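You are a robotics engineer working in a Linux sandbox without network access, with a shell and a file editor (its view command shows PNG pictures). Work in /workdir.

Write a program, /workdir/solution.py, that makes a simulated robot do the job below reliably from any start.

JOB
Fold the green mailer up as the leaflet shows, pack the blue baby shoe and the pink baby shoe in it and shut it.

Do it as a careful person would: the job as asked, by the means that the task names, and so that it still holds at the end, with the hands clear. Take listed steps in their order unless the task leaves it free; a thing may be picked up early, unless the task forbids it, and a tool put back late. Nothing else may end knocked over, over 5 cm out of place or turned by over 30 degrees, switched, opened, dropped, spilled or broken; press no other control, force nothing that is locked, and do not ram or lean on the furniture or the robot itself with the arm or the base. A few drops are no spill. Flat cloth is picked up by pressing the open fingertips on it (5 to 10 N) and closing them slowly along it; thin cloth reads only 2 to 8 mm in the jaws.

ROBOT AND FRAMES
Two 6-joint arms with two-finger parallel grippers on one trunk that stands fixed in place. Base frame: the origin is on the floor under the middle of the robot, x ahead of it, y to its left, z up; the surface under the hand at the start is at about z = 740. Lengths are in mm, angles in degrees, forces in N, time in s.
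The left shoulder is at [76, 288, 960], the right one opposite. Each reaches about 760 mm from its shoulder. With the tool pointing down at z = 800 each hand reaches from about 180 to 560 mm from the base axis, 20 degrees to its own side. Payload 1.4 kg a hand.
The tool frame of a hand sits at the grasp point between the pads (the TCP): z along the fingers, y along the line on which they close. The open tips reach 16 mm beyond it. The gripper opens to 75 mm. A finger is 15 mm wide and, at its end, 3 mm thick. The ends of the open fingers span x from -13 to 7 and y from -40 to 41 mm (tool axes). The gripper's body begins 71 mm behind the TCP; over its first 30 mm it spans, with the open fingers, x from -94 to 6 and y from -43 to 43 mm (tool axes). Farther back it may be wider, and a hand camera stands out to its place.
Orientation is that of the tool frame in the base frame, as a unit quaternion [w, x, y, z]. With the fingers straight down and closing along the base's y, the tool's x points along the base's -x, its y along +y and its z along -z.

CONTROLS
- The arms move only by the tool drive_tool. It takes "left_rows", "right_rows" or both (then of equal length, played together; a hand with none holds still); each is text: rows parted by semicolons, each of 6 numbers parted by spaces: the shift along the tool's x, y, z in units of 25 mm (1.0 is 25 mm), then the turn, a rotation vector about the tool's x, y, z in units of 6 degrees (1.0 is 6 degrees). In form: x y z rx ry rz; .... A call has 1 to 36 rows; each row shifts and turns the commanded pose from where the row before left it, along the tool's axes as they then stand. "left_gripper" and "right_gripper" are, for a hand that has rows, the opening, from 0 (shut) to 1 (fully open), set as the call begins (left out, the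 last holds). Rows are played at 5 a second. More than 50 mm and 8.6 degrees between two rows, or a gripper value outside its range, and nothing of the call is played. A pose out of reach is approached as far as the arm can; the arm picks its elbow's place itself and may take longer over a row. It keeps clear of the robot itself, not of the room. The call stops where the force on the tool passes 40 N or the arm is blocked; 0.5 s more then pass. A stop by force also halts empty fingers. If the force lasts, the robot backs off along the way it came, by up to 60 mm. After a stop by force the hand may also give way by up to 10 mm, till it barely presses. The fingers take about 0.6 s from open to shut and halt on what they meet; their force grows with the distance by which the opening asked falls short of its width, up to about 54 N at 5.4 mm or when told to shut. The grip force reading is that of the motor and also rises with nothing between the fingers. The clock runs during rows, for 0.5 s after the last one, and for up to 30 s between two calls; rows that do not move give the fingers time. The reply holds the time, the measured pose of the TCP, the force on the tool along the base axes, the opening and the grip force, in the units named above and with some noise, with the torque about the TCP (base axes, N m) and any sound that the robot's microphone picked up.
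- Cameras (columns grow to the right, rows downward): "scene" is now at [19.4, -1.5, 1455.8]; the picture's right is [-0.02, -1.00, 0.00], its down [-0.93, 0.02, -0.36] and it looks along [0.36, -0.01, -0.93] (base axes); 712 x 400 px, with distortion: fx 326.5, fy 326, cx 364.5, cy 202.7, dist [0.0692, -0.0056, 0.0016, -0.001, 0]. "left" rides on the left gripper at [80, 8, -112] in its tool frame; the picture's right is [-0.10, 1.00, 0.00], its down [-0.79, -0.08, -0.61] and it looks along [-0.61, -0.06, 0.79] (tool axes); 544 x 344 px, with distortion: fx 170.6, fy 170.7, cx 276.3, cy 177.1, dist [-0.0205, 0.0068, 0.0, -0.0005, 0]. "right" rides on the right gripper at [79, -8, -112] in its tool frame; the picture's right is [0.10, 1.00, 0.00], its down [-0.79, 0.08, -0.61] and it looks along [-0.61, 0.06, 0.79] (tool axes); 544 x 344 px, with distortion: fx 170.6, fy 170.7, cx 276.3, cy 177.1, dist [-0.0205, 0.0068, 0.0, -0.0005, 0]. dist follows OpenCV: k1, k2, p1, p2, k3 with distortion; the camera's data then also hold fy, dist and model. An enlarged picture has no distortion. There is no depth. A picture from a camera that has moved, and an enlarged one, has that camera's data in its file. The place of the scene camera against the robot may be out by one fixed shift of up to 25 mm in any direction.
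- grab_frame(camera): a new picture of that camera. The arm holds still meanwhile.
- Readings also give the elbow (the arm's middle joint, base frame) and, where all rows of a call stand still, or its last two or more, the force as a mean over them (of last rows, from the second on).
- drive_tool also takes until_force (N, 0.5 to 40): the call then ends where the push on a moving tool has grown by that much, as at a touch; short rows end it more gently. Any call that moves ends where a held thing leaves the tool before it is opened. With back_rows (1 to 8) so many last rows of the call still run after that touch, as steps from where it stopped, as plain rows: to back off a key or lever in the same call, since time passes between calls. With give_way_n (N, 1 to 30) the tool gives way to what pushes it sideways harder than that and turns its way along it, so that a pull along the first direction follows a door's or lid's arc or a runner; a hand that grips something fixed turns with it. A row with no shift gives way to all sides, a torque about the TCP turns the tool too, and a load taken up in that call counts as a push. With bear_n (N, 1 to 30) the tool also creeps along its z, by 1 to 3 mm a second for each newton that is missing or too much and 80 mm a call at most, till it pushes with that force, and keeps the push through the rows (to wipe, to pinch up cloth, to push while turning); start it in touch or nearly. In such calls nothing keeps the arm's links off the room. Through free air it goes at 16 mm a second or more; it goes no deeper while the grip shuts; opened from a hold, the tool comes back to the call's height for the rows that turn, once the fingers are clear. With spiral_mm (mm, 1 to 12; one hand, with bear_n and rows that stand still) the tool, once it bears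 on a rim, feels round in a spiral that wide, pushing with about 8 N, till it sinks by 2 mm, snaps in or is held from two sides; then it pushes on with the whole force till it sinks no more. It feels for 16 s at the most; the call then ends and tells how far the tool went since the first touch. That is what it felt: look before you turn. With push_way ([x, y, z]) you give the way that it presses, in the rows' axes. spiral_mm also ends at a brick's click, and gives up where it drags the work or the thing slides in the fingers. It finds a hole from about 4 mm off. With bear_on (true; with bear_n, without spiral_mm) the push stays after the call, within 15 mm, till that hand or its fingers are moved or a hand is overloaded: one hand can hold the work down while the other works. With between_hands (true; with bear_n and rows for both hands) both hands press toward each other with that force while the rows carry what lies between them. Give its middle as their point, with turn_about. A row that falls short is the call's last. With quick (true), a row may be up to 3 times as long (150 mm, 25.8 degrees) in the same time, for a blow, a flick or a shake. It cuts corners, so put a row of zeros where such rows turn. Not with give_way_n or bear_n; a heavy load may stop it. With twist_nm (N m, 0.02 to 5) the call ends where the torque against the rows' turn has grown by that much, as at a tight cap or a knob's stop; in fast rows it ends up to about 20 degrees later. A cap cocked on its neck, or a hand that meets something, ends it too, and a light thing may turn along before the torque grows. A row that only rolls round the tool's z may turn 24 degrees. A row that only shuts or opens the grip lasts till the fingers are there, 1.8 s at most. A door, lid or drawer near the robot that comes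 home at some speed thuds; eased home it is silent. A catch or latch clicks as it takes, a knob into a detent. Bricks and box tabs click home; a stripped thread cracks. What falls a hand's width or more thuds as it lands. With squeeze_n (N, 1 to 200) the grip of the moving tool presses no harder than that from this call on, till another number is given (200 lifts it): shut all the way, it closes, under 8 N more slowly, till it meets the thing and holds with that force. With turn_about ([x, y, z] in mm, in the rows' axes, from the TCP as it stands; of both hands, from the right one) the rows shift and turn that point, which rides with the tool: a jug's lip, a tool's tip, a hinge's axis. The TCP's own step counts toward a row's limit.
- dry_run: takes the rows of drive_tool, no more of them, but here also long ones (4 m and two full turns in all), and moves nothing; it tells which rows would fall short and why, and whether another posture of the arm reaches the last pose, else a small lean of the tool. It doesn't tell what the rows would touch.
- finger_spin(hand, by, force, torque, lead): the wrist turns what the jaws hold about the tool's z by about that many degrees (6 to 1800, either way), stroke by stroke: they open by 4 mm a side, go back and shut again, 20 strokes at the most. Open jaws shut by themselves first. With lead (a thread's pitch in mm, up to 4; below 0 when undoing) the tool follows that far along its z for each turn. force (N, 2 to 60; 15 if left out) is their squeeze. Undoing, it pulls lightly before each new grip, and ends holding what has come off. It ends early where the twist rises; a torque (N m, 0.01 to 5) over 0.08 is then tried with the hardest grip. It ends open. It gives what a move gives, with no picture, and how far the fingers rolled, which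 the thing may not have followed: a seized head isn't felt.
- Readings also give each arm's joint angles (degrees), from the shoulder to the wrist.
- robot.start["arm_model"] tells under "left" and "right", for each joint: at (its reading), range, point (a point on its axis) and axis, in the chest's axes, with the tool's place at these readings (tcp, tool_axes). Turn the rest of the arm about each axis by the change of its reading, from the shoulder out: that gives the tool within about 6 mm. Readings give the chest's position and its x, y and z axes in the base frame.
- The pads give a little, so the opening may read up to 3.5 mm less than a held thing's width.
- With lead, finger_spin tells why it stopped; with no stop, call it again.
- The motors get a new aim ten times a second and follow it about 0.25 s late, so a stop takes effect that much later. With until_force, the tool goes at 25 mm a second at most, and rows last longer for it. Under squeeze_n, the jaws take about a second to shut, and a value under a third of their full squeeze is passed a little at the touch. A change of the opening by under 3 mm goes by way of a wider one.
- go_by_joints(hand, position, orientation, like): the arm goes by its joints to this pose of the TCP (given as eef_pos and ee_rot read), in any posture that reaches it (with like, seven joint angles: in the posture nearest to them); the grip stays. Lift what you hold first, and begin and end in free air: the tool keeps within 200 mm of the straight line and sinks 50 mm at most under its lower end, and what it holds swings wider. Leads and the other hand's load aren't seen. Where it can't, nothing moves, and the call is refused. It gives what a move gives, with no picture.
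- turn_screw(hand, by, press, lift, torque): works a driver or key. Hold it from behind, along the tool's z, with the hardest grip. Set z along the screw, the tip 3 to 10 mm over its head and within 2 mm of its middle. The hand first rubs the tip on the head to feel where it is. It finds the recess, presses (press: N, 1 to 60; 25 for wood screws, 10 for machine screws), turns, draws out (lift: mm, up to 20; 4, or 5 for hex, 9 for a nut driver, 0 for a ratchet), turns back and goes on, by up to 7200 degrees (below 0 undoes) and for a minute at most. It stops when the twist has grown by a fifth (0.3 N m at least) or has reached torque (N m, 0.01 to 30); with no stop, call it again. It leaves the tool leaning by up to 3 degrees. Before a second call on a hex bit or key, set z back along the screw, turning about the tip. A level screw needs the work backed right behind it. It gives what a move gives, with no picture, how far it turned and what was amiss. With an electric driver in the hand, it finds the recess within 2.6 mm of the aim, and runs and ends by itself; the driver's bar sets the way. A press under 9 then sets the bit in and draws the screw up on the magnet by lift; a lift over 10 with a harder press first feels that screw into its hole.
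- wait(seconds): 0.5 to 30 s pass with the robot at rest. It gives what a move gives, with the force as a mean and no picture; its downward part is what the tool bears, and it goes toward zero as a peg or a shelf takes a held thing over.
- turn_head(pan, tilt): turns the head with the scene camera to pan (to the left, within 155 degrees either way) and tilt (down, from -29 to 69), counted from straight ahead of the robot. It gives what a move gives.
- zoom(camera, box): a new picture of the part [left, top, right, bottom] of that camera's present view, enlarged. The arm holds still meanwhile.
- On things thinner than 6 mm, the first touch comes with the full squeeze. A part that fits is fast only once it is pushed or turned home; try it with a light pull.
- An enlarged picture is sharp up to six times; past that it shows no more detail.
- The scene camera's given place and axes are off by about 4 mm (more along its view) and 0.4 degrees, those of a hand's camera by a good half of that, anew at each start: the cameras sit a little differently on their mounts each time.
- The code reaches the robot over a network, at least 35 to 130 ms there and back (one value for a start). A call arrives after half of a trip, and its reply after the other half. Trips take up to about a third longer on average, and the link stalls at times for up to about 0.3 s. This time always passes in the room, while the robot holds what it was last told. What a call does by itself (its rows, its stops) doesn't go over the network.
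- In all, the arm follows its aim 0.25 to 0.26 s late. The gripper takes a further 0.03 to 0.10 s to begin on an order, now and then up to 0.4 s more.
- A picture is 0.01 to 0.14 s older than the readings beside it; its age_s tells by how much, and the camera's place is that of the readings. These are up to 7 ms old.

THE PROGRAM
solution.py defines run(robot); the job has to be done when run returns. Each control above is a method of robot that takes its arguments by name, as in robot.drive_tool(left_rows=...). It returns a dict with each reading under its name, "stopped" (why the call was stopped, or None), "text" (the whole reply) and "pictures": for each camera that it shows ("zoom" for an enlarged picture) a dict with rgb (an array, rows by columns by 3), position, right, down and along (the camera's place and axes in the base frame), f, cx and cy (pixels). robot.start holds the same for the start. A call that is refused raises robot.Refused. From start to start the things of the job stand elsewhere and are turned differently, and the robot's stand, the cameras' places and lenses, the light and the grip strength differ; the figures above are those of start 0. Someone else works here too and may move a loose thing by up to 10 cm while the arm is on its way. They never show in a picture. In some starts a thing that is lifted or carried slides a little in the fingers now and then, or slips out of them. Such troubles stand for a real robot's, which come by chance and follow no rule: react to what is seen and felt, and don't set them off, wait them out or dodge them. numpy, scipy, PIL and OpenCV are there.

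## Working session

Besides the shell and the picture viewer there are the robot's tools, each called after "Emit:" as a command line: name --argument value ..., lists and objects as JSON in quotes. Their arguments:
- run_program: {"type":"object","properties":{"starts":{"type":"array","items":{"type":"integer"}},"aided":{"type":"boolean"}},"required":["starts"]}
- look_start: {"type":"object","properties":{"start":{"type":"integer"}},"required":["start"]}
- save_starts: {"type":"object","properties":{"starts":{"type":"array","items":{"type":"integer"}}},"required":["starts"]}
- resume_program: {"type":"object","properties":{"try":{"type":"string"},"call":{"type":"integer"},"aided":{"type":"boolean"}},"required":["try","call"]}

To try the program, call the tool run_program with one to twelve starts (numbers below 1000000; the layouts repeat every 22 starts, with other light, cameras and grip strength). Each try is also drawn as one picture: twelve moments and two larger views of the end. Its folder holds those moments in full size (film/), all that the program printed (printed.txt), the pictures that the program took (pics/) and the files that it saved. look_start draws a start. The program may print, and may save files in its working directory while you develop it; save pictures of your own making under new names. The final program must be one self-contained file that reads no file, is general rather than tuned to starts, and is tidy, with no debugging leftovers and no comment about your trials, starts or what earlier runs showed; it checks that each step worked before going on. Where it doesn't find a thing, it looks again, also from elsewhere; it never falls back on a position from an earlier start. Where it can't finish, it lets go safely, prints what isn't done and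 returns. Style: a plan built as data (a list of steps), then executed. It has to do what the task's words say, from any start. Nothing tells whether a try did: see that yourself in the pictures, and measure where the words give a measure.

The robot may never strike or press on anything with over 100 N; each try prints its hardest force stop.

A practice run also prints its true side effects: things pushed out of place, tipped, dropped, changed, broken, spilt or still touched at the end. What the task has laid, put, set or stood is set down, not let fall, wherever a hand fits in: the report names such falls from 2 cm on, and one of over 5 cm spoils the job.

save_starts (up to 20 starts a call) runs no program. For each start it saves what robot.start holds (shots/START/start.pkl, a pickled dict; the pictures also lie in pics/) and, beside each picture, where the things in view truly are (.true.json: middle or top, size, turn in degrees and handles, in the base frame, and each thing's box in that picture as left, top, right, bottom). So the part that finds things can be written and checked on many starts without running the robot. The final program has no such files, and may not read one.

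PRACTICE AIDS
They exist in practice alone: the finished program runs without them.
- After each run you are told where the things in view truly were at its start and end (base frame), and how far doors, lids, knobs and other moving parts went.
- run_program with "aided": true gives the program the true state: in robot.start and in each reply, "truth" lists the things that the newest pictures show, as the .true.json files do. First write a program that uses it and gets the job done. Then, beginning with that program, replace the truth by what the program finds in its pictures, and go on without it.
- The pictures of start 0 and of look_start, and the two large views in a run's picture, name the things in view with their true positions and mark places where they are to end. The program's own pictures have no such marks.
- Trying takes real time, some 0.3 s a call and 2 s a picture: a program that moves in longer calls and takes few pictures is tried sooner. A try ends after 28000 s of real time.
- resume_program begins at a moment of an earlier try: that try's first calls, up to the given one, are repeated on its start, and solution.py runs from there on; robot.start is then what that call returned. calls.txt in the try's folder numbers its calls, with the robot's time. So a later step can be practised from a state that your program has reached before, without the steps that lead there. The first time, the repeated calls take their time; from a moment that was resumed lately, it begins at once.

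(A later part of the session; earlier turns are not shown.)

```bash
cd /workdir/dev; cat p2.py p3.py
```

```text
# ---------------------------------------------------------------- arms

JOINTS = [0, 1, 3, 4, 5, 6]
JOINT_STIFFNESS = vec(200, 200, 200, 28, 13, 8)  # N m per radian

FULL_OPENING = 75.0
SHUT_TIP = vec(-1, 0, 16)

# A point of a path: where the working point of the hand is, the tool's axes and the force that it bears with.
Way = namedtuple("Way", "at axes force", defaults=(None, np.zeros(3)))


class Chain:
    """The kinematics of one arm, in the base frame."""

    def __init__(self, model, chest):
        self.zero = np.array(model["at"], float)[JOINTS]
        self.limits = np.array(model["range"], float)[JOINTS]
        self.points = np.array(model["point"], float)[JOINTS] + chest
        self.axes = np.array(model["axis"], float)[JOINTS]
        self.axes /= np.linalg.norm(self.axes, axis=1)[:, None]
        self.tcp = np.array(model["tcp"], float) + chest
        self.tool = Rotation.from_matrix(np.array(model["tool_axes"], float).T).as_matrix()

    def forward(self, q):
        rot, shift, points, axes = np.eye(3), np.zeros(3), [], []
        for angle, axis, point in zip(q - self.zero, self.axes, self.points):
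            points.append(rot @ point + shift)
            axes.append(rot @ axis)
            step = turn(axis, angle)
            shift = shift + rot @ (point - step @ point)
            rot = rot @ step
        return rot @ self.tcp + shift, rot @ self.tool, np.array(points), np.array(axes)

    def inverse(self, at, axes, q):
        """The joint angles of a pose, and how many degrees they stay inside their limits."""
        for _ in range(40):
            tcp, rot, points, joint_axes = self.forward(q)
            miss = np.r_[at - tcp, 150 * rotvec(axes @ rot.T)]
            if np.abs(miss).max() < 0.05:
                break
            jac = np.r_[np.cross(joint_axes, tcp - points).T, 150 * joint_axes.T]
            change = np.degrees(np.linalg.solve(jac.T @ jac + 25 * np.eye(6), jac.T @ miss))
            q = q + change * min(1, 20 / np.abs(change).max())
            q[2] = max(q[2], -10)
        if np.abs(miss).max() > 1:
            return q, -99.0
        return q, min((q - self.limits[:, 0]).min(), (self.limits[:, 1] - q).min())


class Arm:
    """One arm. Its paths are given in its own view of the mailer frame, where u counts toward its own side."""
    load = None

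    def __init__(self, start, name):
        self.name, self.side = name, 1 if name == "right" else -1
        self.mirror = np.diag([self.side, 1, 1.0])
        self.tool_mirror = np.diag([1, self.side, 1.0])
        self.chain = Chain(start["arm_model"][name], vec(*start["chest position"]))
        self.offsets = np.zeros(6)
        self.mount = np.zeros(6)
        self.tip = SHUT_TIP
        self.read(start)
        self.start_over()

    def read(self, reply):
        w, x, y, z = reply[self.name + "_ee_rot"]
        self.reading = vec(*reply[self.name + "_eef_pos"]), Rotation.from_quat([x, y, z, w]).as_matrix()
        self.angles = vec(*reply[self.name + "_joint angles"])[JOINTS]
        self.force = vec(*reply[self.name + "_wrist_force"])
        self.opening = float(reply[self.name + "_gripper_width"])

    def start_over(self):
        """Takes the measured pose for the commanded one."""
        self.told, self.told_angles, self.bias = self.reading, self.angles, np.zeros(3)
        self.aim = Way(*self.actual())

    def corrected(self, reading, offsets):
        """The true pose of the tool for a pose that the motors read."""
        q, _ = self.chain.inverse(*reading, self.angles)
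        return self.chain.forward(q + offsets)[:2]

    def actual(self):
        tcp, axes = self.corrected(self.reading, self.offsets)
        return tcp + axes @ self.tip, axes

    def work_with(self, tip):
        """Makes another point of the hand the one that paths move."""
        tip = self.tool_mirror @ tip
        self.aim = self.aim._replace(at=self.aim.at + self.aim.axes @ (tip - self.tip))
        self.tip = tip

    def rows_to(self, way):
        """The rows that take the hand to a way point (base frame), allowing for the joints' offsets and give."""
        at = way.at + self.bias
        q, margin = self.chain.inverse(at - way.axes @ self.tip, way.axes, self.told_angles)
        _, _, points, axes = self.chain.forward(q)
        torques = np.cross(axes, at - points) @ way.force / 1000
        goal, goal_axes = self.chain.forward(q - self.offsets + np.degrees(torques / JOINT_STIFFNESS))[:2]
        if margin < 0:
            raise Failed(f"the {self.name} hand cannot reach {np.round(way.at)}")
        at, axes = self.told
        self.told, self.told_angles = (goal, goal_axes), q
        return np.r_[axes.T @ (goal - at) / 25, np.degrees(rotvec(axes.T @ goal_axes)) / 6]


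def tip_corner(arm):
    """How far the fingertip's lowest corner lies under its middle."""
    return np.abs(arm.aim.axes[2]) @ [6, 3, 0]


class Hands:
    """Moves the two arms along paths given in the mailer frame."""

    def __init__(self, robot):
        self.robot = robot
        self.left, self.right = Arm(robot.start, "left"), Arm(robot.start, "right")
        self.both = self.left, self.right
        self.frame = Mailer(390, 0, -90)
        self.heard = ""

    def other(self, arm):
        return self.left if arm is self.right else self.right

    def to_base(self, arm, way, axes):
        way = way if isinstance(way, Way) else Way(way)
        rot = self.frame.axes @ arm.mirror
        axes = axes if way.axes is None else rot @ way.axes @ arm.tool_mirror
        return Way(self.frame.origin + rot @ np.asarray(way.at, float), axes, rot @ np.asarray(way.force, float))

    def own(self, arm, point):
        return arm.mirror @ self.frame.axes.T @ (point - self.frame.origin)

    def where(self, arm):
        return self.own(arm, arm.actual()[0])

    def aimed(self, arm):
        return self.own(arm, arm.aim.at)

    def felt(self, arm):
        return arm.mirror @ self.frame.axes.T @ arm.force

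    def move(self, arm, *path, opening=None, **how):
        self.move_together({arm: path}, {} if opening is None else {arm: opening}, **how)

    def move_together(self, paths, openings=None, **how):
        aims = {}
        for arm, path in paths.items():
            aims[arm] = [arm.aim]
            for way in path:
                aims[arm].append(self.to_base(arm, way, aims[arm][-1].axes))
        self.follow(aims, openings, **how)

    def follow(self, aims, openings=None, pace=30, rest=0, **extra):
        """Plays way points (base frame) at so many mm a row, all arms in step, then `rest` still rows."""
        ways = {arm: [] for arm in aims}
        for k in range(1, max(map(len, aims.values()))):
            legs = {arm: (aim[min(k, len(aim)) - 1], aim[min(k, len(aim) - 1)]) for arm, aim in aims.items()}
            count = 1 + int(max(max(np.linalg.norm(b.at - a.at) / pace, np.linalg.norm(b.force - a.force) / 3,
                                    np.degrees(np.linalg.norm(rotvec(a.axes.T @ b.axes))) / 7) for a, b in legs.values()))
            for arm, (a, b) in legs.items():
                swing = rotvec(a.axes.T @ b.axes)
                ways[arm] += [Way(a.at + t * (b.at - a.at), a.axes @ rotmat(t * swing), a.force + t * (b.force - a.force))
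                              for t in np.arange(1, count + 1) / count]
        before = {arm: (arm.told, arm.told_angles) for arm in aims}
        try:
            rows = {arm: [arm.rows_to(way) for way in ways[arm]] + [np.zeros(6)] * rest for arm in aims}
        except Failed:
            for arm in aims:
                arm.told, arm.told_angles = before[arm]
            raise
        for arm in aims:
            arm.aim = aims[arm][-1]
        extra.update({arm.name + "_gripper": width / FULL_OPENING for arm, width in (openings or {}).items()})
        for k in range(0, max(map(len, rows.values())), 36):
            biases = {arm: arm.bias for arm in aims}
            try:
                self.drive({arm: part[k:k + 36] for arm, part in rows.items()}, extra)
            except Slipped as slip:
                if any(arm.load for arm in aims):
                    raise
                left = {arm: ways[arm][min(k + slip.row, len(ways[arm])) - 1:] for arm in aims}
                for arm in aims:
                    arm.bias = biases[arm]
                return self.follow({arm: [arm.aim._replace(force=left[arm][0].force)] + left[arm] for arm in aims},
                                   None, pace + 0.1, rest, **extra)

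    def drive(self, rows, extra):
        texts = {arm.name + "_rows": ";".join(" ".join(f"{x:.4f}" for x in row) for row in part)
                 for arm, part in rows.items()}
        reply = self.robot.drive_tool(**texts, **extra)
        self.take(reply)
        short = [line for line in reply["text"].splitlines() if "out of reach" in line]
        if reply["stopped"] or short:
            for arm in rows:
                arm.start_over()
            why = reply["stopped"] or short[0]
            if "left the tool" in why:
                row = re.search(r"row (\d+)", why)
                raise Slipped(int(row[1]) if row else 36)
            raise Failed(f"a move was cut short ({why})")

    def grip(self, arm, opening, rows=5, **how):
        self.follow({arm: [arm.aim] * 2}, {arm: opening}, rest=rows - 1, **how)

    def take(self, reply):
        for arm in self.both:
            arm.read(reply)
        self.heard += "".join(line for line in reply["text"].splitlines() if "sound" in line or "heard" in line)

    def settle(self, *arms, within=0.8, tries=3):
        """Works off what the joints' friction leaves between the aim and the hand."""
        for _ in range(tries):
            misses = {arm: arm.actual()[0] - arm.aim.at for arm in arms}
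            if max(np.abs(miss).max() for miss in misses.values()) < within:
                break
            for arm, miss in misses.items():
                arm.bias = np.clip(arm.bias - 0.9 * miss, -15, 15)
            self.follow({arm: [arm.aim] * 2 for arm in arms}, rest=1)

    def travel(self, arm, *path, **how):
        """A move through free air, which needs none of the last pose's corrections."""
        arm.bias = np.zeros(3)
        self.move(arm, *path, **how)

    def touch(self, arm, at):
        """Sets the hand down near a point; returns the height at which it reads as just touching."""
        at = at + tip_corner(arm) * Z
        self.move(arm, at + 8 * Z, pace=15, rest=2)
        self.settle(arm, within=1.2, tries=2)
        for height in (2, -2, -6, -10, -14):
            self.move(arm, at + height * Z, pace=4, rest=2)
            if arm.force[2] > 3.5:
                return self.where(arm)[2] + (arm.force[2] - 2) / 7.5
        raise Failed(f"the {arm.name} hand does not find the table")

    def press(self, points, newtons, brace=(0, 0, 0)):
        """Bears down with shut fingertips on a point for each arm, and sideways with the force `brace`."""
        points = {arm: at + tip_corner(arm) * Z for arm, at in points.items()}
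        self.move_together({arm: [at - Z] for arm, at in points.items()}, pace=3, rest=1)
        asked = dict.fromkeys(points, 0)
        for _ in range(4):
            for arm in points:
                asked[arm] += min(0.6 * (newtons - arm.force[2]), 10)
            self.move_together({arm: [Way(at - Z, None, brace - asked[arm] * Z)] for arm, at in points.items()},
                               pace=3, rest=1)
            if min(arm.force[2] for arm in points) > 0.85 * newtons:
                return

# ---------------------------------------------------------------- pictures

CARD_TINT = vec(0.63, -0.06)  # log(green / red) and log(green / blue) of the card, less those of the table
Edges = namedtuple("Edges", "panel at pixels normals")


class Picture:
    """A picture with its camera's place (base frame)."""

    def __init__(self, shot, wood=None):
        self.rgb = shot["rgb"].astype(np.float32)
        self.eye = vec(*shot["position"])
        self.axes = Rotation.from_matrix(np.array([shot["right"], shot["down"], shot["along"]], float).T).as_matrix()
        self.focal = vec(shot["f"], shot.get("fy") or shot["f"])
        self.centre = vec(shot["cx"], shot["cy"])
        self.dist = np.zeros(5) if shot.get("dist") is None else vec(*shot["dist"])
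        self.size = vec(*self.rgb.shape[1::-1])
        self.logs = np.log(cv2.GaussianBlur(self.rgb, (0, 0), 0.8) + 4)
        tint = self.logs[..., [1]] - self.logs[..., [0, 2]]
        woody = (tint[..., 0] < -0.08) & (tint[..., 1] > 0.15) & (tint[..., 1] < 0.6)
        self.wood = np.median(tint[woody], 0) if woody.mean() > 0.05 else vec(-0.2, 0.32) if wood is None else wood
        self.tint = (tint - self.wood).astype(np.float32)
        self.green = cv2.GaussianBlur(self.rgb[..., 1] - float(np.exp(self.wood[0])) * self.rgb[..., 0], (0, 0), 0.6)

    def project(self, points):
        local = (points - self.eye) @ self.axes
        depth = np.maximum(local[..., 2], 1e-3)
        x, y = np.clip(local[..., 0] / depth, -2.5, 2.5), np.clip(local[..., 1] / depth, -2.5, 2.5)
        k1, k2, p1, p2, k3 = self.dist
        r2 = x * x + y * y
        k = 1 + r2 * (k1 + r2 * (k2 + r2 * k3))
        bent = [x * k + 2 * p1 * x * y + p2 * (r2 + 2 * x * x), y * k + p1 * (r2 + 2 * y * y) + 2 * p2 * x * y]
        return self.centre + self.focal * np.stack(bent, -1)

    def shows(self, pixels, margin=2):
        return ((pixels > margin) & (pixels < self.size - 1 - margin)).all(-1)

    def sample(self, image, pixels):
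        flat = pixels.reshape(-1, 2)
        padded = np.pad(flat, ((0, -len(flat) % 1024), (0, 0))).reshape(-1, 1024, 2).astype(np.float32)
        values = cv2.remap(image, padded, None, cv2.INTER_LINEAR, borderMode=cv2.BORDER_REPLICATE)
        return values.reshape(-1, *image.shape[2:])[:len(flat)].reshape(*pixels.shape[:-1], *image.shape[2:])

    def seen_from(self, eye, axes):
        moved = copy(self)
        moved.eye, moved.axes = eye, axes
        return moved

    def across(self, mailer, rim):
        """Where rim points show, the direction across the rim in the picture, and the pixels that a mm makes there."""
        at, ahead, beyond = (mailer.place(rim.panel, rim.at + step) for step in (0, rim.along, rim.out))
        pixels = self.project(at)
        normal = (self.project(ahead) - pixels)[:, ::-1] * [1, -1]
        normal /= np.linalg.norm(normal, axis=1)[:, None] + 1e-9
        normal *= np.where(((self.project(beyond) - pixels) * normal).sum(1) < 0, -1, 1)[:, None]
        return pixels, normal, self.focal[0] / np.maximum((at - self.eye) @ self.axes[:, 2], 100)

    def find_edges(self, mailer, rim, reach):
        """Seeks, across each rim point and up to `reach` mm off, where card ends and table begins."""
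        pixels, normal, scale = self.across(mailer, rim)
        span = int(reach * scale.max(initial=0)) + 4
        offsets = np.arange(-span, span + 0.1, 0.5)
        probes = pixels[:, None] + normal[:, None] * offsets[:, None]
        green, tint = self.sample(self.green, probes), self.sample(self.tint, probes)
        edge = is_card(tint[:, :-12]) & is_table(tint[:, 12:]) & self.shows(probes[:, :-12]) & self.shows(probes[:, 12:])
        edge &= np.abs(offsets[6:-6]) < reach * scale[:, None] + 1
        first = ((green[:, 4:-8] - green[:, 8:-4] + 1) * edge).argmax(1)
        rows = np.arange(len(pixels))
        slope = green[rows[:, None], first[:, None] + np.arange(13)]
        level = (slope[:, 0] + slope[:, -1]) / 2
        last = np.clip((slope < level[:, None]).argmax(1), 1, 12)
        high, low = slope[rows, last - 1], slope[rows, last]
        offset = offsets[first] + 0.5 * (last - 1 + np.clip((high - level) / np.maximum(high - low, 1e-6), 0, 1))
        found = Edges(rim.panel, rim.at, pixels + normal * offset[:, None], normal / scale[:, None])
        return select(found, edge[rows, first])

    def misses(self, mailer, edges):
        """How many mm the mailer's rims lie off the edges that were found for them."""
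        return ((self.project(mailer.place(edges.panel, edges.at)) - edges.pixels) * edges.normals).sum(1)

    def agreement(self, mailer):
        """The length of edge that the mailer explains in the picture, less that which it wrongly expects."""
        pixels, normal, scale = self.across(mailer, mailer.edges(self.eye))
        probes = pixels[:, None] + normal[:, None] * vec(-2.2, -1.2, 0, 1.2, 2.2)[:, None]
        tint, light = self.sample(self.tint, probes), self.sample(self.logs, probes)[..., 1]
        change = np.hypot(1.5 * (tint[:, :3, 0] - tint[:, 2:, 0]), light[:, :3] - light[:, 2:]) * [0.8, 1, 0.9]
        gain = np.tanh(change.max(1) / 0.3) * is_card(tint).any(1) - 0.35 * (is_card(tint) | is_table(tint)).all(1)
        crowd = np.maximum(1 - cdist(pixels, pixels) / (5 * np.median(scale)), 0).sum(1)
        return (gain * self.shows(pixels) / crowd).sum()


def is_card(tint):
    return (np.abs(tint[..., 0] - CARD_TINT[0]) < 0.24) & (np.abs(tint[..., 1] - CARD_TINT[1]) < 0.2)


def is_table(tint):
    return (np.abs(tint[..., 0]) < 0.11) & (np.abs(tint[..., 1]) < 0.14)


def fit(scenes, spreads, reaches, names=PANELS, start=0):
    """The values, each within about its spread, for which the mailers lie best on the edges in their pictures.

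    scenes(values) gives pairs of a picture and a mailer.
    """
    def misses(scaled):
        found = np.concatenate([picture.misses(mailer, seen)
                                for (picture, mailer), seen in zip(scenes(scaled * spreads), edges)]) / tolerance
        return np.r_[0.6 * np.sign(found) * np.sqrt(np.log1p(found ** 2)), scaled]

    scaled = start / spreads
    for reach in reaches:
        tolerance = max(reach / 4, 1.5)
        edges = [picture.find_edges(mailer, mailer.outline(picture.eye, names), reach)
                 for picture, mailer in scenes(scaled * spreads)]
        scaled = least_squares(misses, scaled, method="lm", ftol=2e-3, max_nfev=8 * len(scaled) + 8).x
    return scaled * spreads


class TopView:
    """The table as a picture shows it, laid out on a grid of the base frame."""
    CELL = 4.0
    XS, YS = np.arange(40, 1000, CELL), np.arange(-800, 800, CELL)
    POINTS = np.stack(np.meshgrid(XS, YS, [TABLE_Z], indexing="ij"), -1)[:, :, 0]

    def __init__(self, picture):
        pixels = picture.project(self.POINTS)
        self.eye = picture.eye
        self.seen = picture.shows(pixels)
        self.tint = picture.sample(picture.tint, pixels)
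        self.card, self.table = is_card(self.tint) & self.seen, is_table(self.tint) & self.seen

    @classmethod
    def stamp(cls, mailer, eye=vec(0, 0, 1e6), half=125):
        """What the mailer hides of the table from an eye, as a mask around the cell of its origin."""
        mask = np.zeros((2 * half + 1,) * 2, np.uint8)
        for name, (rot, shift) in mailer.placements.items():
            rays = PANELS[name].outline @ rot.T + shift - eye
            corners = (eye + rays * (TABLE_Z - eye[2]) / rays[:, 2:] - mailer.origin)[:, 1::-1] / cls.CELL + half
            cv2.fillPoly(mask, [np.round(corners * 16).astype(np.int32)], 1, shift=4)
        return mask

    @staticmethod
    def overlap(field, stamp):
        return cv2.filter2D(field.astype(np.float32), -1, stamp.astype(np.float32), borderType=cv2.BORDER_CONSTANT)

    def find(self, mailer, turns, within):
        """The mailer, shifted and turned so that it covers most card and least table."""
        field, best = self.card * 1.0 - self.table, (-np.inf,)
        far = np.linalg.norm(self.POINTS - mailer.origin, axis=-1) > within
        for swing in turns:
            scores = self.overlap(field, self.stamp(mailer.changed((0, 0, swing)), self.eye))
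            scores[far] = -np.inf
            i, j = np.unravel_index(scores.argmax(), scores.shape)
            best = max(best, (scores[i, j], self.XS[i] - mailer.x, self.YS[j] - mailer.y, swing))
        return mailer.changed(best[1:])


def measure(picture, mailer, doubts):
    """The mailer as the picture shows it. doubts gives the least and the greatest angle of creases that may have moved."""
    def scan(mailer, name):
        length = np.ptp(np.vstack([PANELS[part].outline for part in carried_by(name)]) @ PANELS[name].out)
        options = [mailer.changed(folds={name: angle}) for angle in steps(*doubts[name], 190 / length)]
        return max([mailer] + options, key=lambda option: picture.agreement(option) + (option is mailer))

    def settle(mailer, reaches, names):
        def moved(values):
            return mailer.changed(values[:3], {name: mailer.folds[name] + more for name, more in zip(loose, values[3:])})
        loose = [name for name in names if name in doubts or name == "back"]
        return moved(fit(lambda values: [(picture, moved(values))], vec(20, 20, 6, *[1.5] * len(loose)), reaches, names))

    sure = set(PANELS) - {part for name in doubts for part in carried_by(name)}
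    starts = mailer, TopView(picture).find(mailer, range(-12, 13, 4), 120)
    mailer = max([settle(start, (20, 10, 5), sure) for start in starts], key=picture.agreement)
    for _ in range(2):
        for name in doubts:
            mailer = scan(mailer, name)
        mailer = settle(mailer, (5, 3), PANELS)
    return mailer
```

```bash
cd /workdir/dev; cat p5.py d0.py e.py; cat res.py
```

```text
# ---------------------------------------------------------------- the job

def ray(out, deg):
    return cos(deg) * out + sin(deg) * Z


class Job:
    def __init__(self, robot):
        self.robot = robot
        self.hands = Hands(robot)
        self.left, self.right = self.hands.both

    def park(self, *arms):
        aims = {}
        for arm in arms or self.hands.both:
            arm.work_with(SHUT_TIP)
            arm.bias = np.zeros(3)
            high = vec(*arm.aim.at[:2], max(arm.aim.at[2], 900))
            aims[arm] = [arm.aim, Way(high, arm.aim.axes), Way(vec(300, -400 * arm.side, 950), tool(0, 0, 180))]
        self.hands.follow(aims, pace=40)

    def hold(self, arm, at, axes, above=50, newtons=24, brace=(0, 0, 0)):
        """Pins the card to the table with the shut fingertips, leaning against a push that is to come."""
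        arm.work_with(SHUT_TIP)
        self.hands.travel(arm, Way(at + above * Z, axes), at + 16 * Z, opening=0)
        self.hands.press({arm: at + CARD * Z}, newtons, vec(*brace))

    def let_go(self, arm, height=50):
        at = self.hands.aimed(arm)
        self.hands.move(arm, at + 3 * Z, at + height * Z)

    def pry(self, arm, edge, out, length, axes, top=60, most=10):
        """Lifts a flat flap by friction on its edge, so far that its crease keeps it ajar."""
        hands = self.hands
        arm.work_with(SHUT_TIP + 31 * np.sign(axes[:, 1] @ out) * V)
        hands.travel(arm, Way(edge + 12 * out + 40 * Z, axes), opening=60)
        edge = edge + hands.touch(arm, edge + 10 * out) * Z
        hands.move(arm, *[Way(edge - 2 * out, None, -push * out - down * Z) for push, down in ((4, 3), (6, 4), (8, 5))],
                   pace=3, rest=2)
        st(self, arm, 'push')
        crease = edge - length * out
        hands.move(arm, *[Way(edge - 2 * out, None, -8 * out - down * Z) for down in (4, 3, 2, 1)],
                   *[Way(crease + (length - 2) * ray(out, a), None, -min(most, 8 + a / 5) * ray(out, a))
                          for a in steps(0, top, 5)], pace=8)
        st(self, arm, 'pried')
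        hands.move(arm, crease + (length + 3) * ray(out, top), crease + (length + 25) * ray(out, top))

    def slide(self, goal, arms):
        """Moves the blank, which the arms press on, to a pose nearby."""
        hands, start = self.hands, self.hands.frame
        change = vec(goal.x - start.x, goal.y - start.y, wrap(goal.yaw - start.yaw))
        aims = {arm: [arm.aim] for arm in arms}
        for arm in arms:
            own, bearing = start.axes.T @ (arm.aim.at - start.origin), arm.aim.force[2] * Z
            poses = [start.changed(t * change) for t in np.linspace(0, 1, 3 + int(abs(change[2]) / 10))]
            path = [pose.origin + pose.axes @ own for pose in poses]
            for at, before in zip(path, [2 * path[0] - path[1]] + path):
                aims[arm].append(Way(at, arm.aim.axes, bearing + 3.5 * unit(at - before)))
        hands.follow(aims, pace=12, rest=1)
        hands.frame = goal


# ---- dev hooks
import pickle, io, base64, zlib, traceback
np.set_printoptions(precision=1, suppress=True, linewidth=200)
class Tap:
    def __init__(s, robot, n=0): s.r=robot; s.n=n; s.start=robot.start; s.Refused=robot.Refused; s.last=robot.start; s.truth=robot.start.get('truth',[])
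    def __getattr__(s,name):
        f=getattr(s.r,name)
        def call(**k):
            r=f(**k); s.n+=1; s.last=r
            if r.get('truth') and r.get('pictures'): s.truth=r['truth']
            return r
        return call
class Pk(pickle.Pickler):
    def persistent_id(s,o):
        if isinstance(o,Tap): return 'robot'
        if isinstance(o,type) and globals().get(o.__name__) is o and not o.__module__.startswith(('numpy','scipy')): return o.__name__
def ck(job,name):
    with open(f'ck_{name}_{job.robot.n}.pkl','wb') as f: Pk(f).dump(job)
def unck(robot):
    tap=Tap(robot,RESUME[1])
    class Up(pickle.Unpickler):
        def persistent_load(s,k): return tap if k=='robot' else globals()[k]
    return Up(io.BytesIO(zlib.decompress(base64.b64decode(RESUME[2])))).load()
def short(n):
    n=n.replace('green mailer ','').replace(' wall','').replace('lid wing','wing')
    return n
def abbr(n): 
    w=n.split(); return ''.join(x[0].upper() for x in w[:-1])+w[-1][:3]
def truth_mailer(job):
    m=job.hands.frame.changed()
    for t in job.robot.truth:
        if t['name']=='green mailer': m.x,m.y,m.yaw=*t['centre'][:2],t['yaw']; m.tilt=t['tilt']
        elif 'now' in t:
            n=short(t['name']); n='tuck' if 'tuck' in n else n
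            if n in m.folds: m.folds[n]=t['now']
    return m
def shot(job,cam='scene',at=(0,40,60),half=170,say='',follow=True):
    h=job.hands
    if cam=='scene':
        if not hasattr(job,'dev_scene'):
            p=Picture(job.robot.grab_frame(camera='scene')['pictures']['scene']); p.rgb=p.logs=p.tint=p.green=None; job.dev_scene=p
        c=job.dev_scene.project(h.frame.origin+h.frame.axes@vec(*at)); r=half*0.42
        job.robot.zoom(camera='scene',box=[int(max(0,c[0]-r*1.5)),int(max(0,c[1]-r)),int(min(712,c[0]+r*1.5)),int(min(400,c[1]+r))])
    else: job.robot.zoom(camera=cam,box=[72,0,472,253])
    m=truth_mailer(job)
    seen=[('tuck' if 'tuck' in t['name'] else short(t['name']),t['now']) for t in job.robot.truth if 'now' in t]
    print(' [%d]'%job.robot.n,say,'%.0f,%.0f,%.0f'%(m.x,m.y,m.yaw),'tilt%s'%m.tilt if getattr(m,'tilt',0) else '',' '.join('%s=%.0f'%(abbr(n),a) for n,a in sorted(seen) if abs(a-job.__dict__.setdefault('dev_last',{}).get(n,0))>0.7 and not job.dev_last.update({n:a})),h.heard); h.heard=''
    if follow: h.frame=m
    else: h.frame.folds=m.folds
def st(job,arm,say=''):
    h=job.hands; print('  ',say,arm.name[0],'aim',h.aimed(arm),'err',h.where(arm)-h.aimed(arm),'F',h.felt(arm),'w%.0f'%arm.opening)
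def run(robot):
    job=unck(robot) if RESUME else Job(Tap(robot))
    try: experiment(job,RESUME[0] if RESUME else None)
    except Failed as e:
        print('FAILED',e,[f.name+':%d'%f.lineno for f in traceback.extract_tb(e.__traceback__)][2:-1])
        for a in job.hands.both: st(job,a)
        shot(job)
def dry(job,pairs):
    """pairs: list of {arm:(at,axes,tip)}; returns verdict for going there one after the other"""
    h=job.hands; rows={a:[] for a in h.both}; cur={a:a.told for a in h.both}
    for pair in pairs:
        for a in h.both:
            at,axes=cur[a]
            if a in pair:
                w=h.to_base(a,Way(pair[a][0],pair[a][1]),None); tip=a.tool_mirror@(pair[a][2] if len(pair[a])>2 else SHUT_TIP); cur[a]=(w.at-w.axes@tip,w.axes)
            rows[a].append(np.r_[axes.T@(cur[a][0]-at)/25,np.degrees(rotvec(axes.T@cur[a][1]))/6])
    r=job.robot.dry_run(**{a.name+'_rows':';'.join(' '.join('%.4f'%x for x in row) for row in p) for a,p in rows.items()})
    return r['text']
def lower_pad(T,w): return SHUT_TIP+(w/2+1)*V*(-np.sign(T[2,1]))
def hold2(job,arm,at,axes,above=40,newtons=26,opening=70):
    h=job.hands; arm.work_with(SHUT_TIP)
    h.travel(arm,Way(at+above*Z,axes),at+16*Z,opening=opening)
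    h.press({arm:at+CARD*Z},newtons,vec(0,0,0))
def back1(job,top):
    h=job.hands; L,R=h.both
    job.hold(R,vec(50,-20,0),tool(38,160,-20),above=40,newtons=20); shot(job,half=300)
    T=tool(62,165,-105); L.work_with(lower_pad(T,75))
    h.travel(L,Way(vec(170,150,120),T),vec(155,210,25),opening=75)
    f=h.touch(L,vec(152,210,2))
    h.move(L,vec(152,210,f+1),vec(114,210,f+1),pace=8,rest=1)
    def arc(a): return Way(vec(114-6*min(a/20,1),63.7,0)+146*ray(V,a),turn(-T[:,2],a/2)@T)
    h.move(L,*[arc(x) for x in steps(2,top,6)],pace=15,rest=1); shot(job,half=250,follow=False)
    h.move(L,*[arc(x) for x in steps(top,45,6)],pace=15)
    h.move(L,arc(45).at-70*T[:,2],pace=15); job.let_go(R); shot(job,half=250)
def back2(job,top,hold):
    h=job.hands; L,R=h.both; L.work_with(SHUT_TIP)
    def arc(a):
        f=lambda xs,ys: np.interp(a,xs,ys)
        return Way(vec(f((80,110),(100,55)),63.7,0)+f((110,145),(146,90))*ray(V,a)+7*ray(V,a-90),tool(f((85,130),(68,35)),f((60,90),(160,178)),f((60,90),(-110,-92))))
    now=h.frame.folds['back']-12
    h.travel(L,vec(200,0,150),arc(now)._replace(at=arc(now).at+70*U),opening=0)
    for a,b in ((now,125),(130,top)):
        h.move(L,*[arc(x) for x in steps(a,b,6)],pace=15,rest=1); shot(job,half=250,follow=False)
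    job.robot.wait(seconds=hold)
    h.move(L,*[arc(x) for x in steps(top,80,6)],pace=15); h.move(L,arc(80).at+80*U); shot(job,half=250)
def front2(job,top,hold):
    h=job.hands; L,R=h.both; L.work_with(SHUT_TIP)
    def arc(a):
        k=max(0,1-a/60)
        return Way(vec(30,-63.7,1.3)+(58+12*k)*ray(-V,a)+4*ray(-V,a-90)-11*k*Z,tool(np.interp(a,(30,120),(16,3)),90,0),-2*k*ray(-V,a)+3*ray(-V,a+90))
    now=h.frame.folds['front']
    h.travel(L,vec(180,0,160),Way(vec(130,-150,120),arc(now).axes),arc(now).at+vec(0,-25,50),arc(now).at-20*V,opening=0)
    for a,b in ((now,125),(130,top)):
        h.move(L,*[arc(x) for x in steps(a,b,8)],pace=12,rest=1); shot(job,half=250,follow=False)
    job.robot.wait(seconds=hold)
    h.move(L,*[arc(x) for x in steps(top,75,8)],pace=12); h.move(L,arc(75).at+50*Z,vec(160,-100,130)); shot(job,half=250)





def ear(job,arm,s,top=108):
    h=job.hands; arm.work_with(SHUT_TIP); T=tool(55,174,-96)
    def arc(p):
        d=cos(p)*U-s*sin(p)*V; n=sin(p)*U+s*cos(p)*V
        return Way(vec(84.2,s*65,16)+46*d+5*n,T,-1*n*min(1,max(0,p/15)))
    a=arc(-34)
    h.travel(arm,Way(vec(185,a.at[1],75),a.axes),a.at+vec(45,0,15),a,opening=0)
    h.move(arm,*[arc(x) for x in steps(-34,top,10)],pace=12,rest=8); shot(job,half=200,follow=False)
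    h.move(arm,*[arc(x) for x in steps(top,45,12)],vec(185,s*40,70),pace=12); shot(job,half=200)
def plough(job,arm,hold=10):
    h=job.hands; arm.work_with(SHUT_TIP); T=turn(U,11)@tool(18,180,0)
    h.travel(arm,Way(vec(175,3,80),T),vec(145,3,45),opening=70)
    h.move(arm,Way(vec(85,3,45),T,-2*U),Way(vec(50,3,45),T,-2*U),pace=12,rest=1); st(job,arm); shot(job,half=200,follow=False)
    job.robot.wait(seconds=hold)
    for u,w in ((58,54),(72,38)): h.move(arm,vec(u,3,45),opening=w,pace=6)
    h.move(arm,vec(115,3,45),vec(170,0,90),pace=10); shot(job,half=200)
def right_back(job,arm):
    h=job.hands; arm.work_with(SHUT_TIP); T=tool(68,160,-110)
    def arc(a): return Way(vec(98,63.7,1.3)+146*ray(V,a)+14*ray(V,a-90),T)
    now=min(h.frame.folds['back']-10,70)
    h.travel(arm,vec(200,0,150),arc(now)._replace(at=arc(now).at+75*U),opening=0)
    h.move(arm,*[arc(x) for x in steps(now,95,6)],pace=15,rest=2); shot(job,half=250,follow=False)
    h.move(arm,arc(80),arc(80).at+80*U,vec(200,0,150),pace=20); shot(job,half=250)
def right_front(job,arm):
    h=job.hands; arm.work_with(SHUT_TIP); T=tool(10,90,0)
    def arc(a): return Way(vec(30,-63.7,1.3)+58*ray(-V,a)+6*ray(-V,a-90),T)
    now=min(h.frame.folds['front']-10,70)
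    h.travel(arm,vec(180,0,160),Way(vec(130,-130,130),T),arc(now).at+vec(0,-15,50),arc(now).at-15*V,opening=0)
    h.move(arm,*[arc(x) for x in steps(now,95,6)],pace=8,rest=2); shot(job,half=200,follow=False)
    h.move(arm,arc(70),arc(70).at+60*Z,vec(180,-60,130),pace=20); shot(job,half=200)
def roll(job,arm,holder=None,skip=False):
    h=job.hands; T=lambda lean: turn(V,lean)@turn(U,38)@tool(0,180,-90); v=22
    def arc(a):
        k=max(0,1-a/60)
        return Way(vec(87.6,v,1.3)+(134+12*k)*ray(U,a)+4*ray(U,a-90)-11*k*Z,T(25-a/9),-2*k*ray(U,a))
    def over(t,w):
        R=T(np.interp(t,(180,207),(16,0)))
        return Way(vec(85,v,74)+np.interp(t,(100,180,230),(53,58,55))*ray(U,t)+np.interp(t,(180,230),(4,2))*ray(U,t-90)+w/2*R[:,1]*np.sign(R[0,1]),R)
    if not skip:
        arm.work_with(SHUT_TIP)
        h.travel(arm,Way(vec(260,v,90),T(25)),vec(255,v,25),opening=0)
        f=h.touch(arm,vec(252,v,0))
        h.move(arm,vec(252,v,f+2),vec(232,v,f+2),*[arc(a) for a in steps(8,85,7)],over(100,0),pace=12,rest=1); shot(job,half=200,follow=False)
        for t,w in ((120,36),(145,75)): h.move(arm,over(t,w),opening=w,pace=8)
        shot(job,half=200,follow=False); ck(job,'over'+arm.name)
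    h.move(arm,*[over(t,75) for t in steps(150,180,10)],pace=8,rest=1); shot(job,half=200,follow=False)
    if holder: p=h.aimed(holder); h.move(holder,p+3*Z,p+vec(25,0,110),p+vec(200,0,120))
    h.move(arm,*[over(t,75) for t in steps(180,205,10)],pace=8,rest=1); st(job,arm); shot(job,half=200,follow=False)
    for t,w in ((207,60),(222,45),(240,38)):
        h.grip(arm,w,3)
        try: h.move(arm,over(t,w),pace=4,rest=1)
        except Slipped: print('slipped')
        st(job,arm); shot(job,half=200,follow=False)
    h.grip(arm,0,6); h.grip(arm,0,4,squeeze_n=3); shot(job,half=200,follow=False); ck(job,'shut'+arm.name)
    seat(job,arm)
def seat(job,arm):
    h=job.hands; p=h.where(arm); z=22; h.heard=''
    while 'click' not in h.heard and arm.force[2]<33:
        z-=4 if arm.force[2]<15 else 2
        try: h.move(arm,vec(p[0],p[1],z),pace=4,rest=1)
        except Slipped: print('slipped')
        st(job,arm); 
    shot(job,half=200,follow=False)
    h.move(arm,vec(p[0],p[1],14),pace=4,rest=1); st(job,arm)

def lean(u,v): return turn(V,u)@turn(U,v)@tool(0,180,-90)
def inside(job,arm):
    h=job.hands; h.move(arm,Way(vec(180,-30,110),lean(15,25))); job.hold(arm,vec(14,-12,0),lean(15,22),above=110,newtons=18)
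def on(job,panel,u,v,off=0,**folds):
    M=Mailer(0,0,0); M.folds.update(back=job.hands.frame.folds['back'],lid=job.hands.frame.folds['lid']); M.folds.update({k.replace('_',' '):a for k,a in folds.items()}); R,s=M.placements()[panel]
    return R@vec(u,v,CARD/2+off)+s-TABLE_Z*Z
def clamp(job,arm):
    h=job.hands; arm.work_with(SHUT_TIP); T=lean(0,45); at=vec(84.6,-12,47)
    h.travel(arm,Way(vec(170,-60,130),T),at+vec(0,-45,55),opening=34); h.settle(arm,within=1.5,tries=2)
    h.move(arm,at,pace=15,rest=1); h.settle(arm,within=1.5,tries=2); h.grip(arm,0,6,squeeze_n=200)
    h.move(arm,Way(at,None,-10*Z),rest=1); st(job,arm,'clamp')
def unclamp(job,arm):
    h=job.hands; at=h.aimed(arm); h.move(arm,at,rest=1); h.grip(arm,30); h.move(arm,at+vec(0,-45,55),vec(170,-60,130))
def wing(job,arm,top=160):
    h=job.hands; arm.work_with(SHUT_TIP); T=tool(65,165,-15); n=arm.name+' wing'
    def arc(a,f=3.5):
        p=lambda off: on(job,'right wing',77+36,136+38,off,right_wing=a)
        return Way(p(-5-8*max(0,min(1,(50-a)/50))),T,f*(p(1)-p(0))*min(1,max(0,a/15)))
    a=arc(-15)
    h.travel(arm,Way(vec(190,0,130),T),a.at+vec(60,8,15),a,opening=0)
    for lo,hi in ((-15,45),(45,90),(90,125),(125,top)):
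        h.move(arm,*[arc(x) for x in steps(lo,hi,10)],pace=10,rest=1); st(job,arm); shot(job,half=250,follow=False)
    job.robot.wait(seconds=10)
    h.move(arm,*[arc(x,0) for x in steps(top,75,10)],pace=8); h.move(arm,vec(150,10,125),vec(190,-20,130)); shot(job,half=250)
def tuck(job,arm,top=86):
    h=job.hands; arm.work_with(SHUT_TIP)
    def arc(a,l=None,r=12):
        l=a if l is None else l
        return Way(on(job,'tuck',15,259+r,tuck=a,back=85,lid=1),turn(U,l)@turn(V,20)@tool(0,90,0),1.5*V*min(1,a/30))
    a=arc(0,25,30)
    h.travel(arm,Way(vec(150,-20,230),a.axes),a.at-65*a.axes[:,2],opening=60); h.settle(arm,within=2,tries=2)
    h.move(arm,a,pace=12); h.move(arm,arc(10,30,14),opening=26,pace=8); shot(job,half=250,follow=False)
    h.grip(arm,14); h.move(arm,*[arc(x,x+10) for x in steps(20,top-10,8)],pace=8,rest=1); shot(job,half=250,follow=False)
    h.move(arm,arc(top+5,top)); h.grip(arm,5); job.robot.wait(seconds=10); st(job,arm); shot(job,half=250,follow=False)
    h.grip(arm,75); a=arc(60,65,25); h.move(arm,a._replace(force=0*Z),a.at+70*ray(-V,35),vec(150,-50,250)); shot(job,half=250)
def back_up(job,arm,there=False):
    h=job.hands; arm.work_with(SHUT_TIP); T=turn(Z,3)@turn(U,h.frame.folds['back']-90)@tool(62,180,-90)
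    at=lambda gap,u=-12: on(job,'back',u,63.7+24,-8.3-gap)
    h.travel(arm,*([] if there else [Way(vec(190,0,130),T),at(25,110)+30*Z]),Way(at(15),T),opening=0); h.settle(arm,within=1.5,tries=2)
    h.move(arm,at(0),pace=5,rest=1); st(job,arm,'back')
    return at
def close(job,arm,helper):
    h=job.hands; W=48; T=lambda l: turn(U,l)@turn(V,22)@tool(0,90,0); front=SHUT_TIP+(W/2+1)*V*-np.sign(T(30)[1,1]); arm.work_with(front)
    P=lambda panel,v,off,lid,t=0: on(job,panel,0,v,off,tuck=t,lid=lid+90-h.frame.folds['back'])
    def way(lid,t,l,f=3,off=-2,r=42):
        return Way(P('tuck',259+r,off,lid,t),T(l),f*unit(P('lid',0,0,lid)-P('lid',1,0,lid)))
    t0=50; l0=h.frame.folds['lid']+h.frame.folds['back']-90; b=h.aimed(helper)
    h.travel(arm,Way(vec(120,-40,270),T(35)),way(l0,t0,35,0,-25),opening=W); h.settle(arm,within=2,tries=2)
    h.move(arm,way(l0,t0,35,0),way(l0+3,t0+15,35),way(l0+8,90,35),pace=6,rest=1); st(job,arm); shot(job,half=250,follow=False)
    h.move_together({arm:[way(*x) for x in ((20,93,27),(32,95,19),(45,100,9))],helper:[Way(b,None,-2*V)]},pace=5,rest=1); st(job,arm); shot(job,half=250,follow=False)
    arm.work_with(SHUT_TIP)
    def corner(a,t,d=30,f=3):
        l=a+t/2-90
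        return Way(P('lid',259,0,a)+d*ray(V,l-90),T(l),f*unit(P('lid',0,0,a)-P('lid',1,0,a)))
    print(h.aimed(arm),corner(45,100).at)
    h.move(arm,corner(45,104),pace=5,rest=1); st(job,arm); shot(job,half=250,follow=False); ck(job,'fork')
    h.grip(arm,43,4); st(job,arm); shot(job,half=250,follow=False)
    for seg in (((53,116),),((60,116),),((66,112),)):
        h.move_together({arm:[corner(*x) for x in seg],helper:[Way(b,None,-3*V)]},pace=5,rest=1); st(job,arm); shot(job,half=250,follow=False)
    ck(job,'entered')
    h.grip(arm,60,4); st(job,arm); shot(job,half=250,follow=False)
    arm.work_with(SHUT_TIP+31*V*np.sign(T(30)[1,1])); print(h.aimed(arm),P('lid',259-42,-3,67))
    for lid,l in ((72,14),(82,-2),(93,-12)):
        h.move_together({arm:[Way(P('lid',259-42,-3,lid),T(l),-4*Z)],helper:[Way(b,None,-1*V)]},pace=4,rest=1); st(job,arm); shot(job,half=250,follow=False)
    job.robot.wait(seconds=10); ck(job,'shut')
    h.move(helper,b+20*V,b+vec(150,30,40)); h.move(arm,h.aimed(arm)+10*Z,h.aimed(arm)+60*Z,vec(220,0,150),pace=10); shot(job,half=150)
    job.robot.wait(seconds=20); shot(job,half=150)
def experiment(job,at):
    h=job.hands; L,R=h.both
    shot(job,half=250)
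    close(job,R,L)
#!/usr/bin/env python3
# res.py [run-prefix|- checkpoint|-] files... : build solution.py (dev), optionally with an embedded checkpoint
import sys,glob,zlib,base64,os,subprocess
run,name=sys.argv[1:3]; r='None'
if run!='-':
    fs=sorted(glob.glob(f'/workdir/runs/{run}*/ck_{name}_*.pkl')); assert len(fs)==1,fs
    f=fs[0]; n=int(f[:-4].split('_')[-1]); r=repr((name,n,base64.b64encode(zlib.compress(open(f,'rb').read())).decode()))
    print('try',f.split('/')[-2],'call',n)
open('/workdir/solution.py','w').write(''.join(open(f'/workdir/dev/{x}.py').read() for x in sys.argv[3:])+'\nRESUME='+r+'\n')
subprocess.run(['python3','-m','py_compile','/workdir/solution.py'])
```

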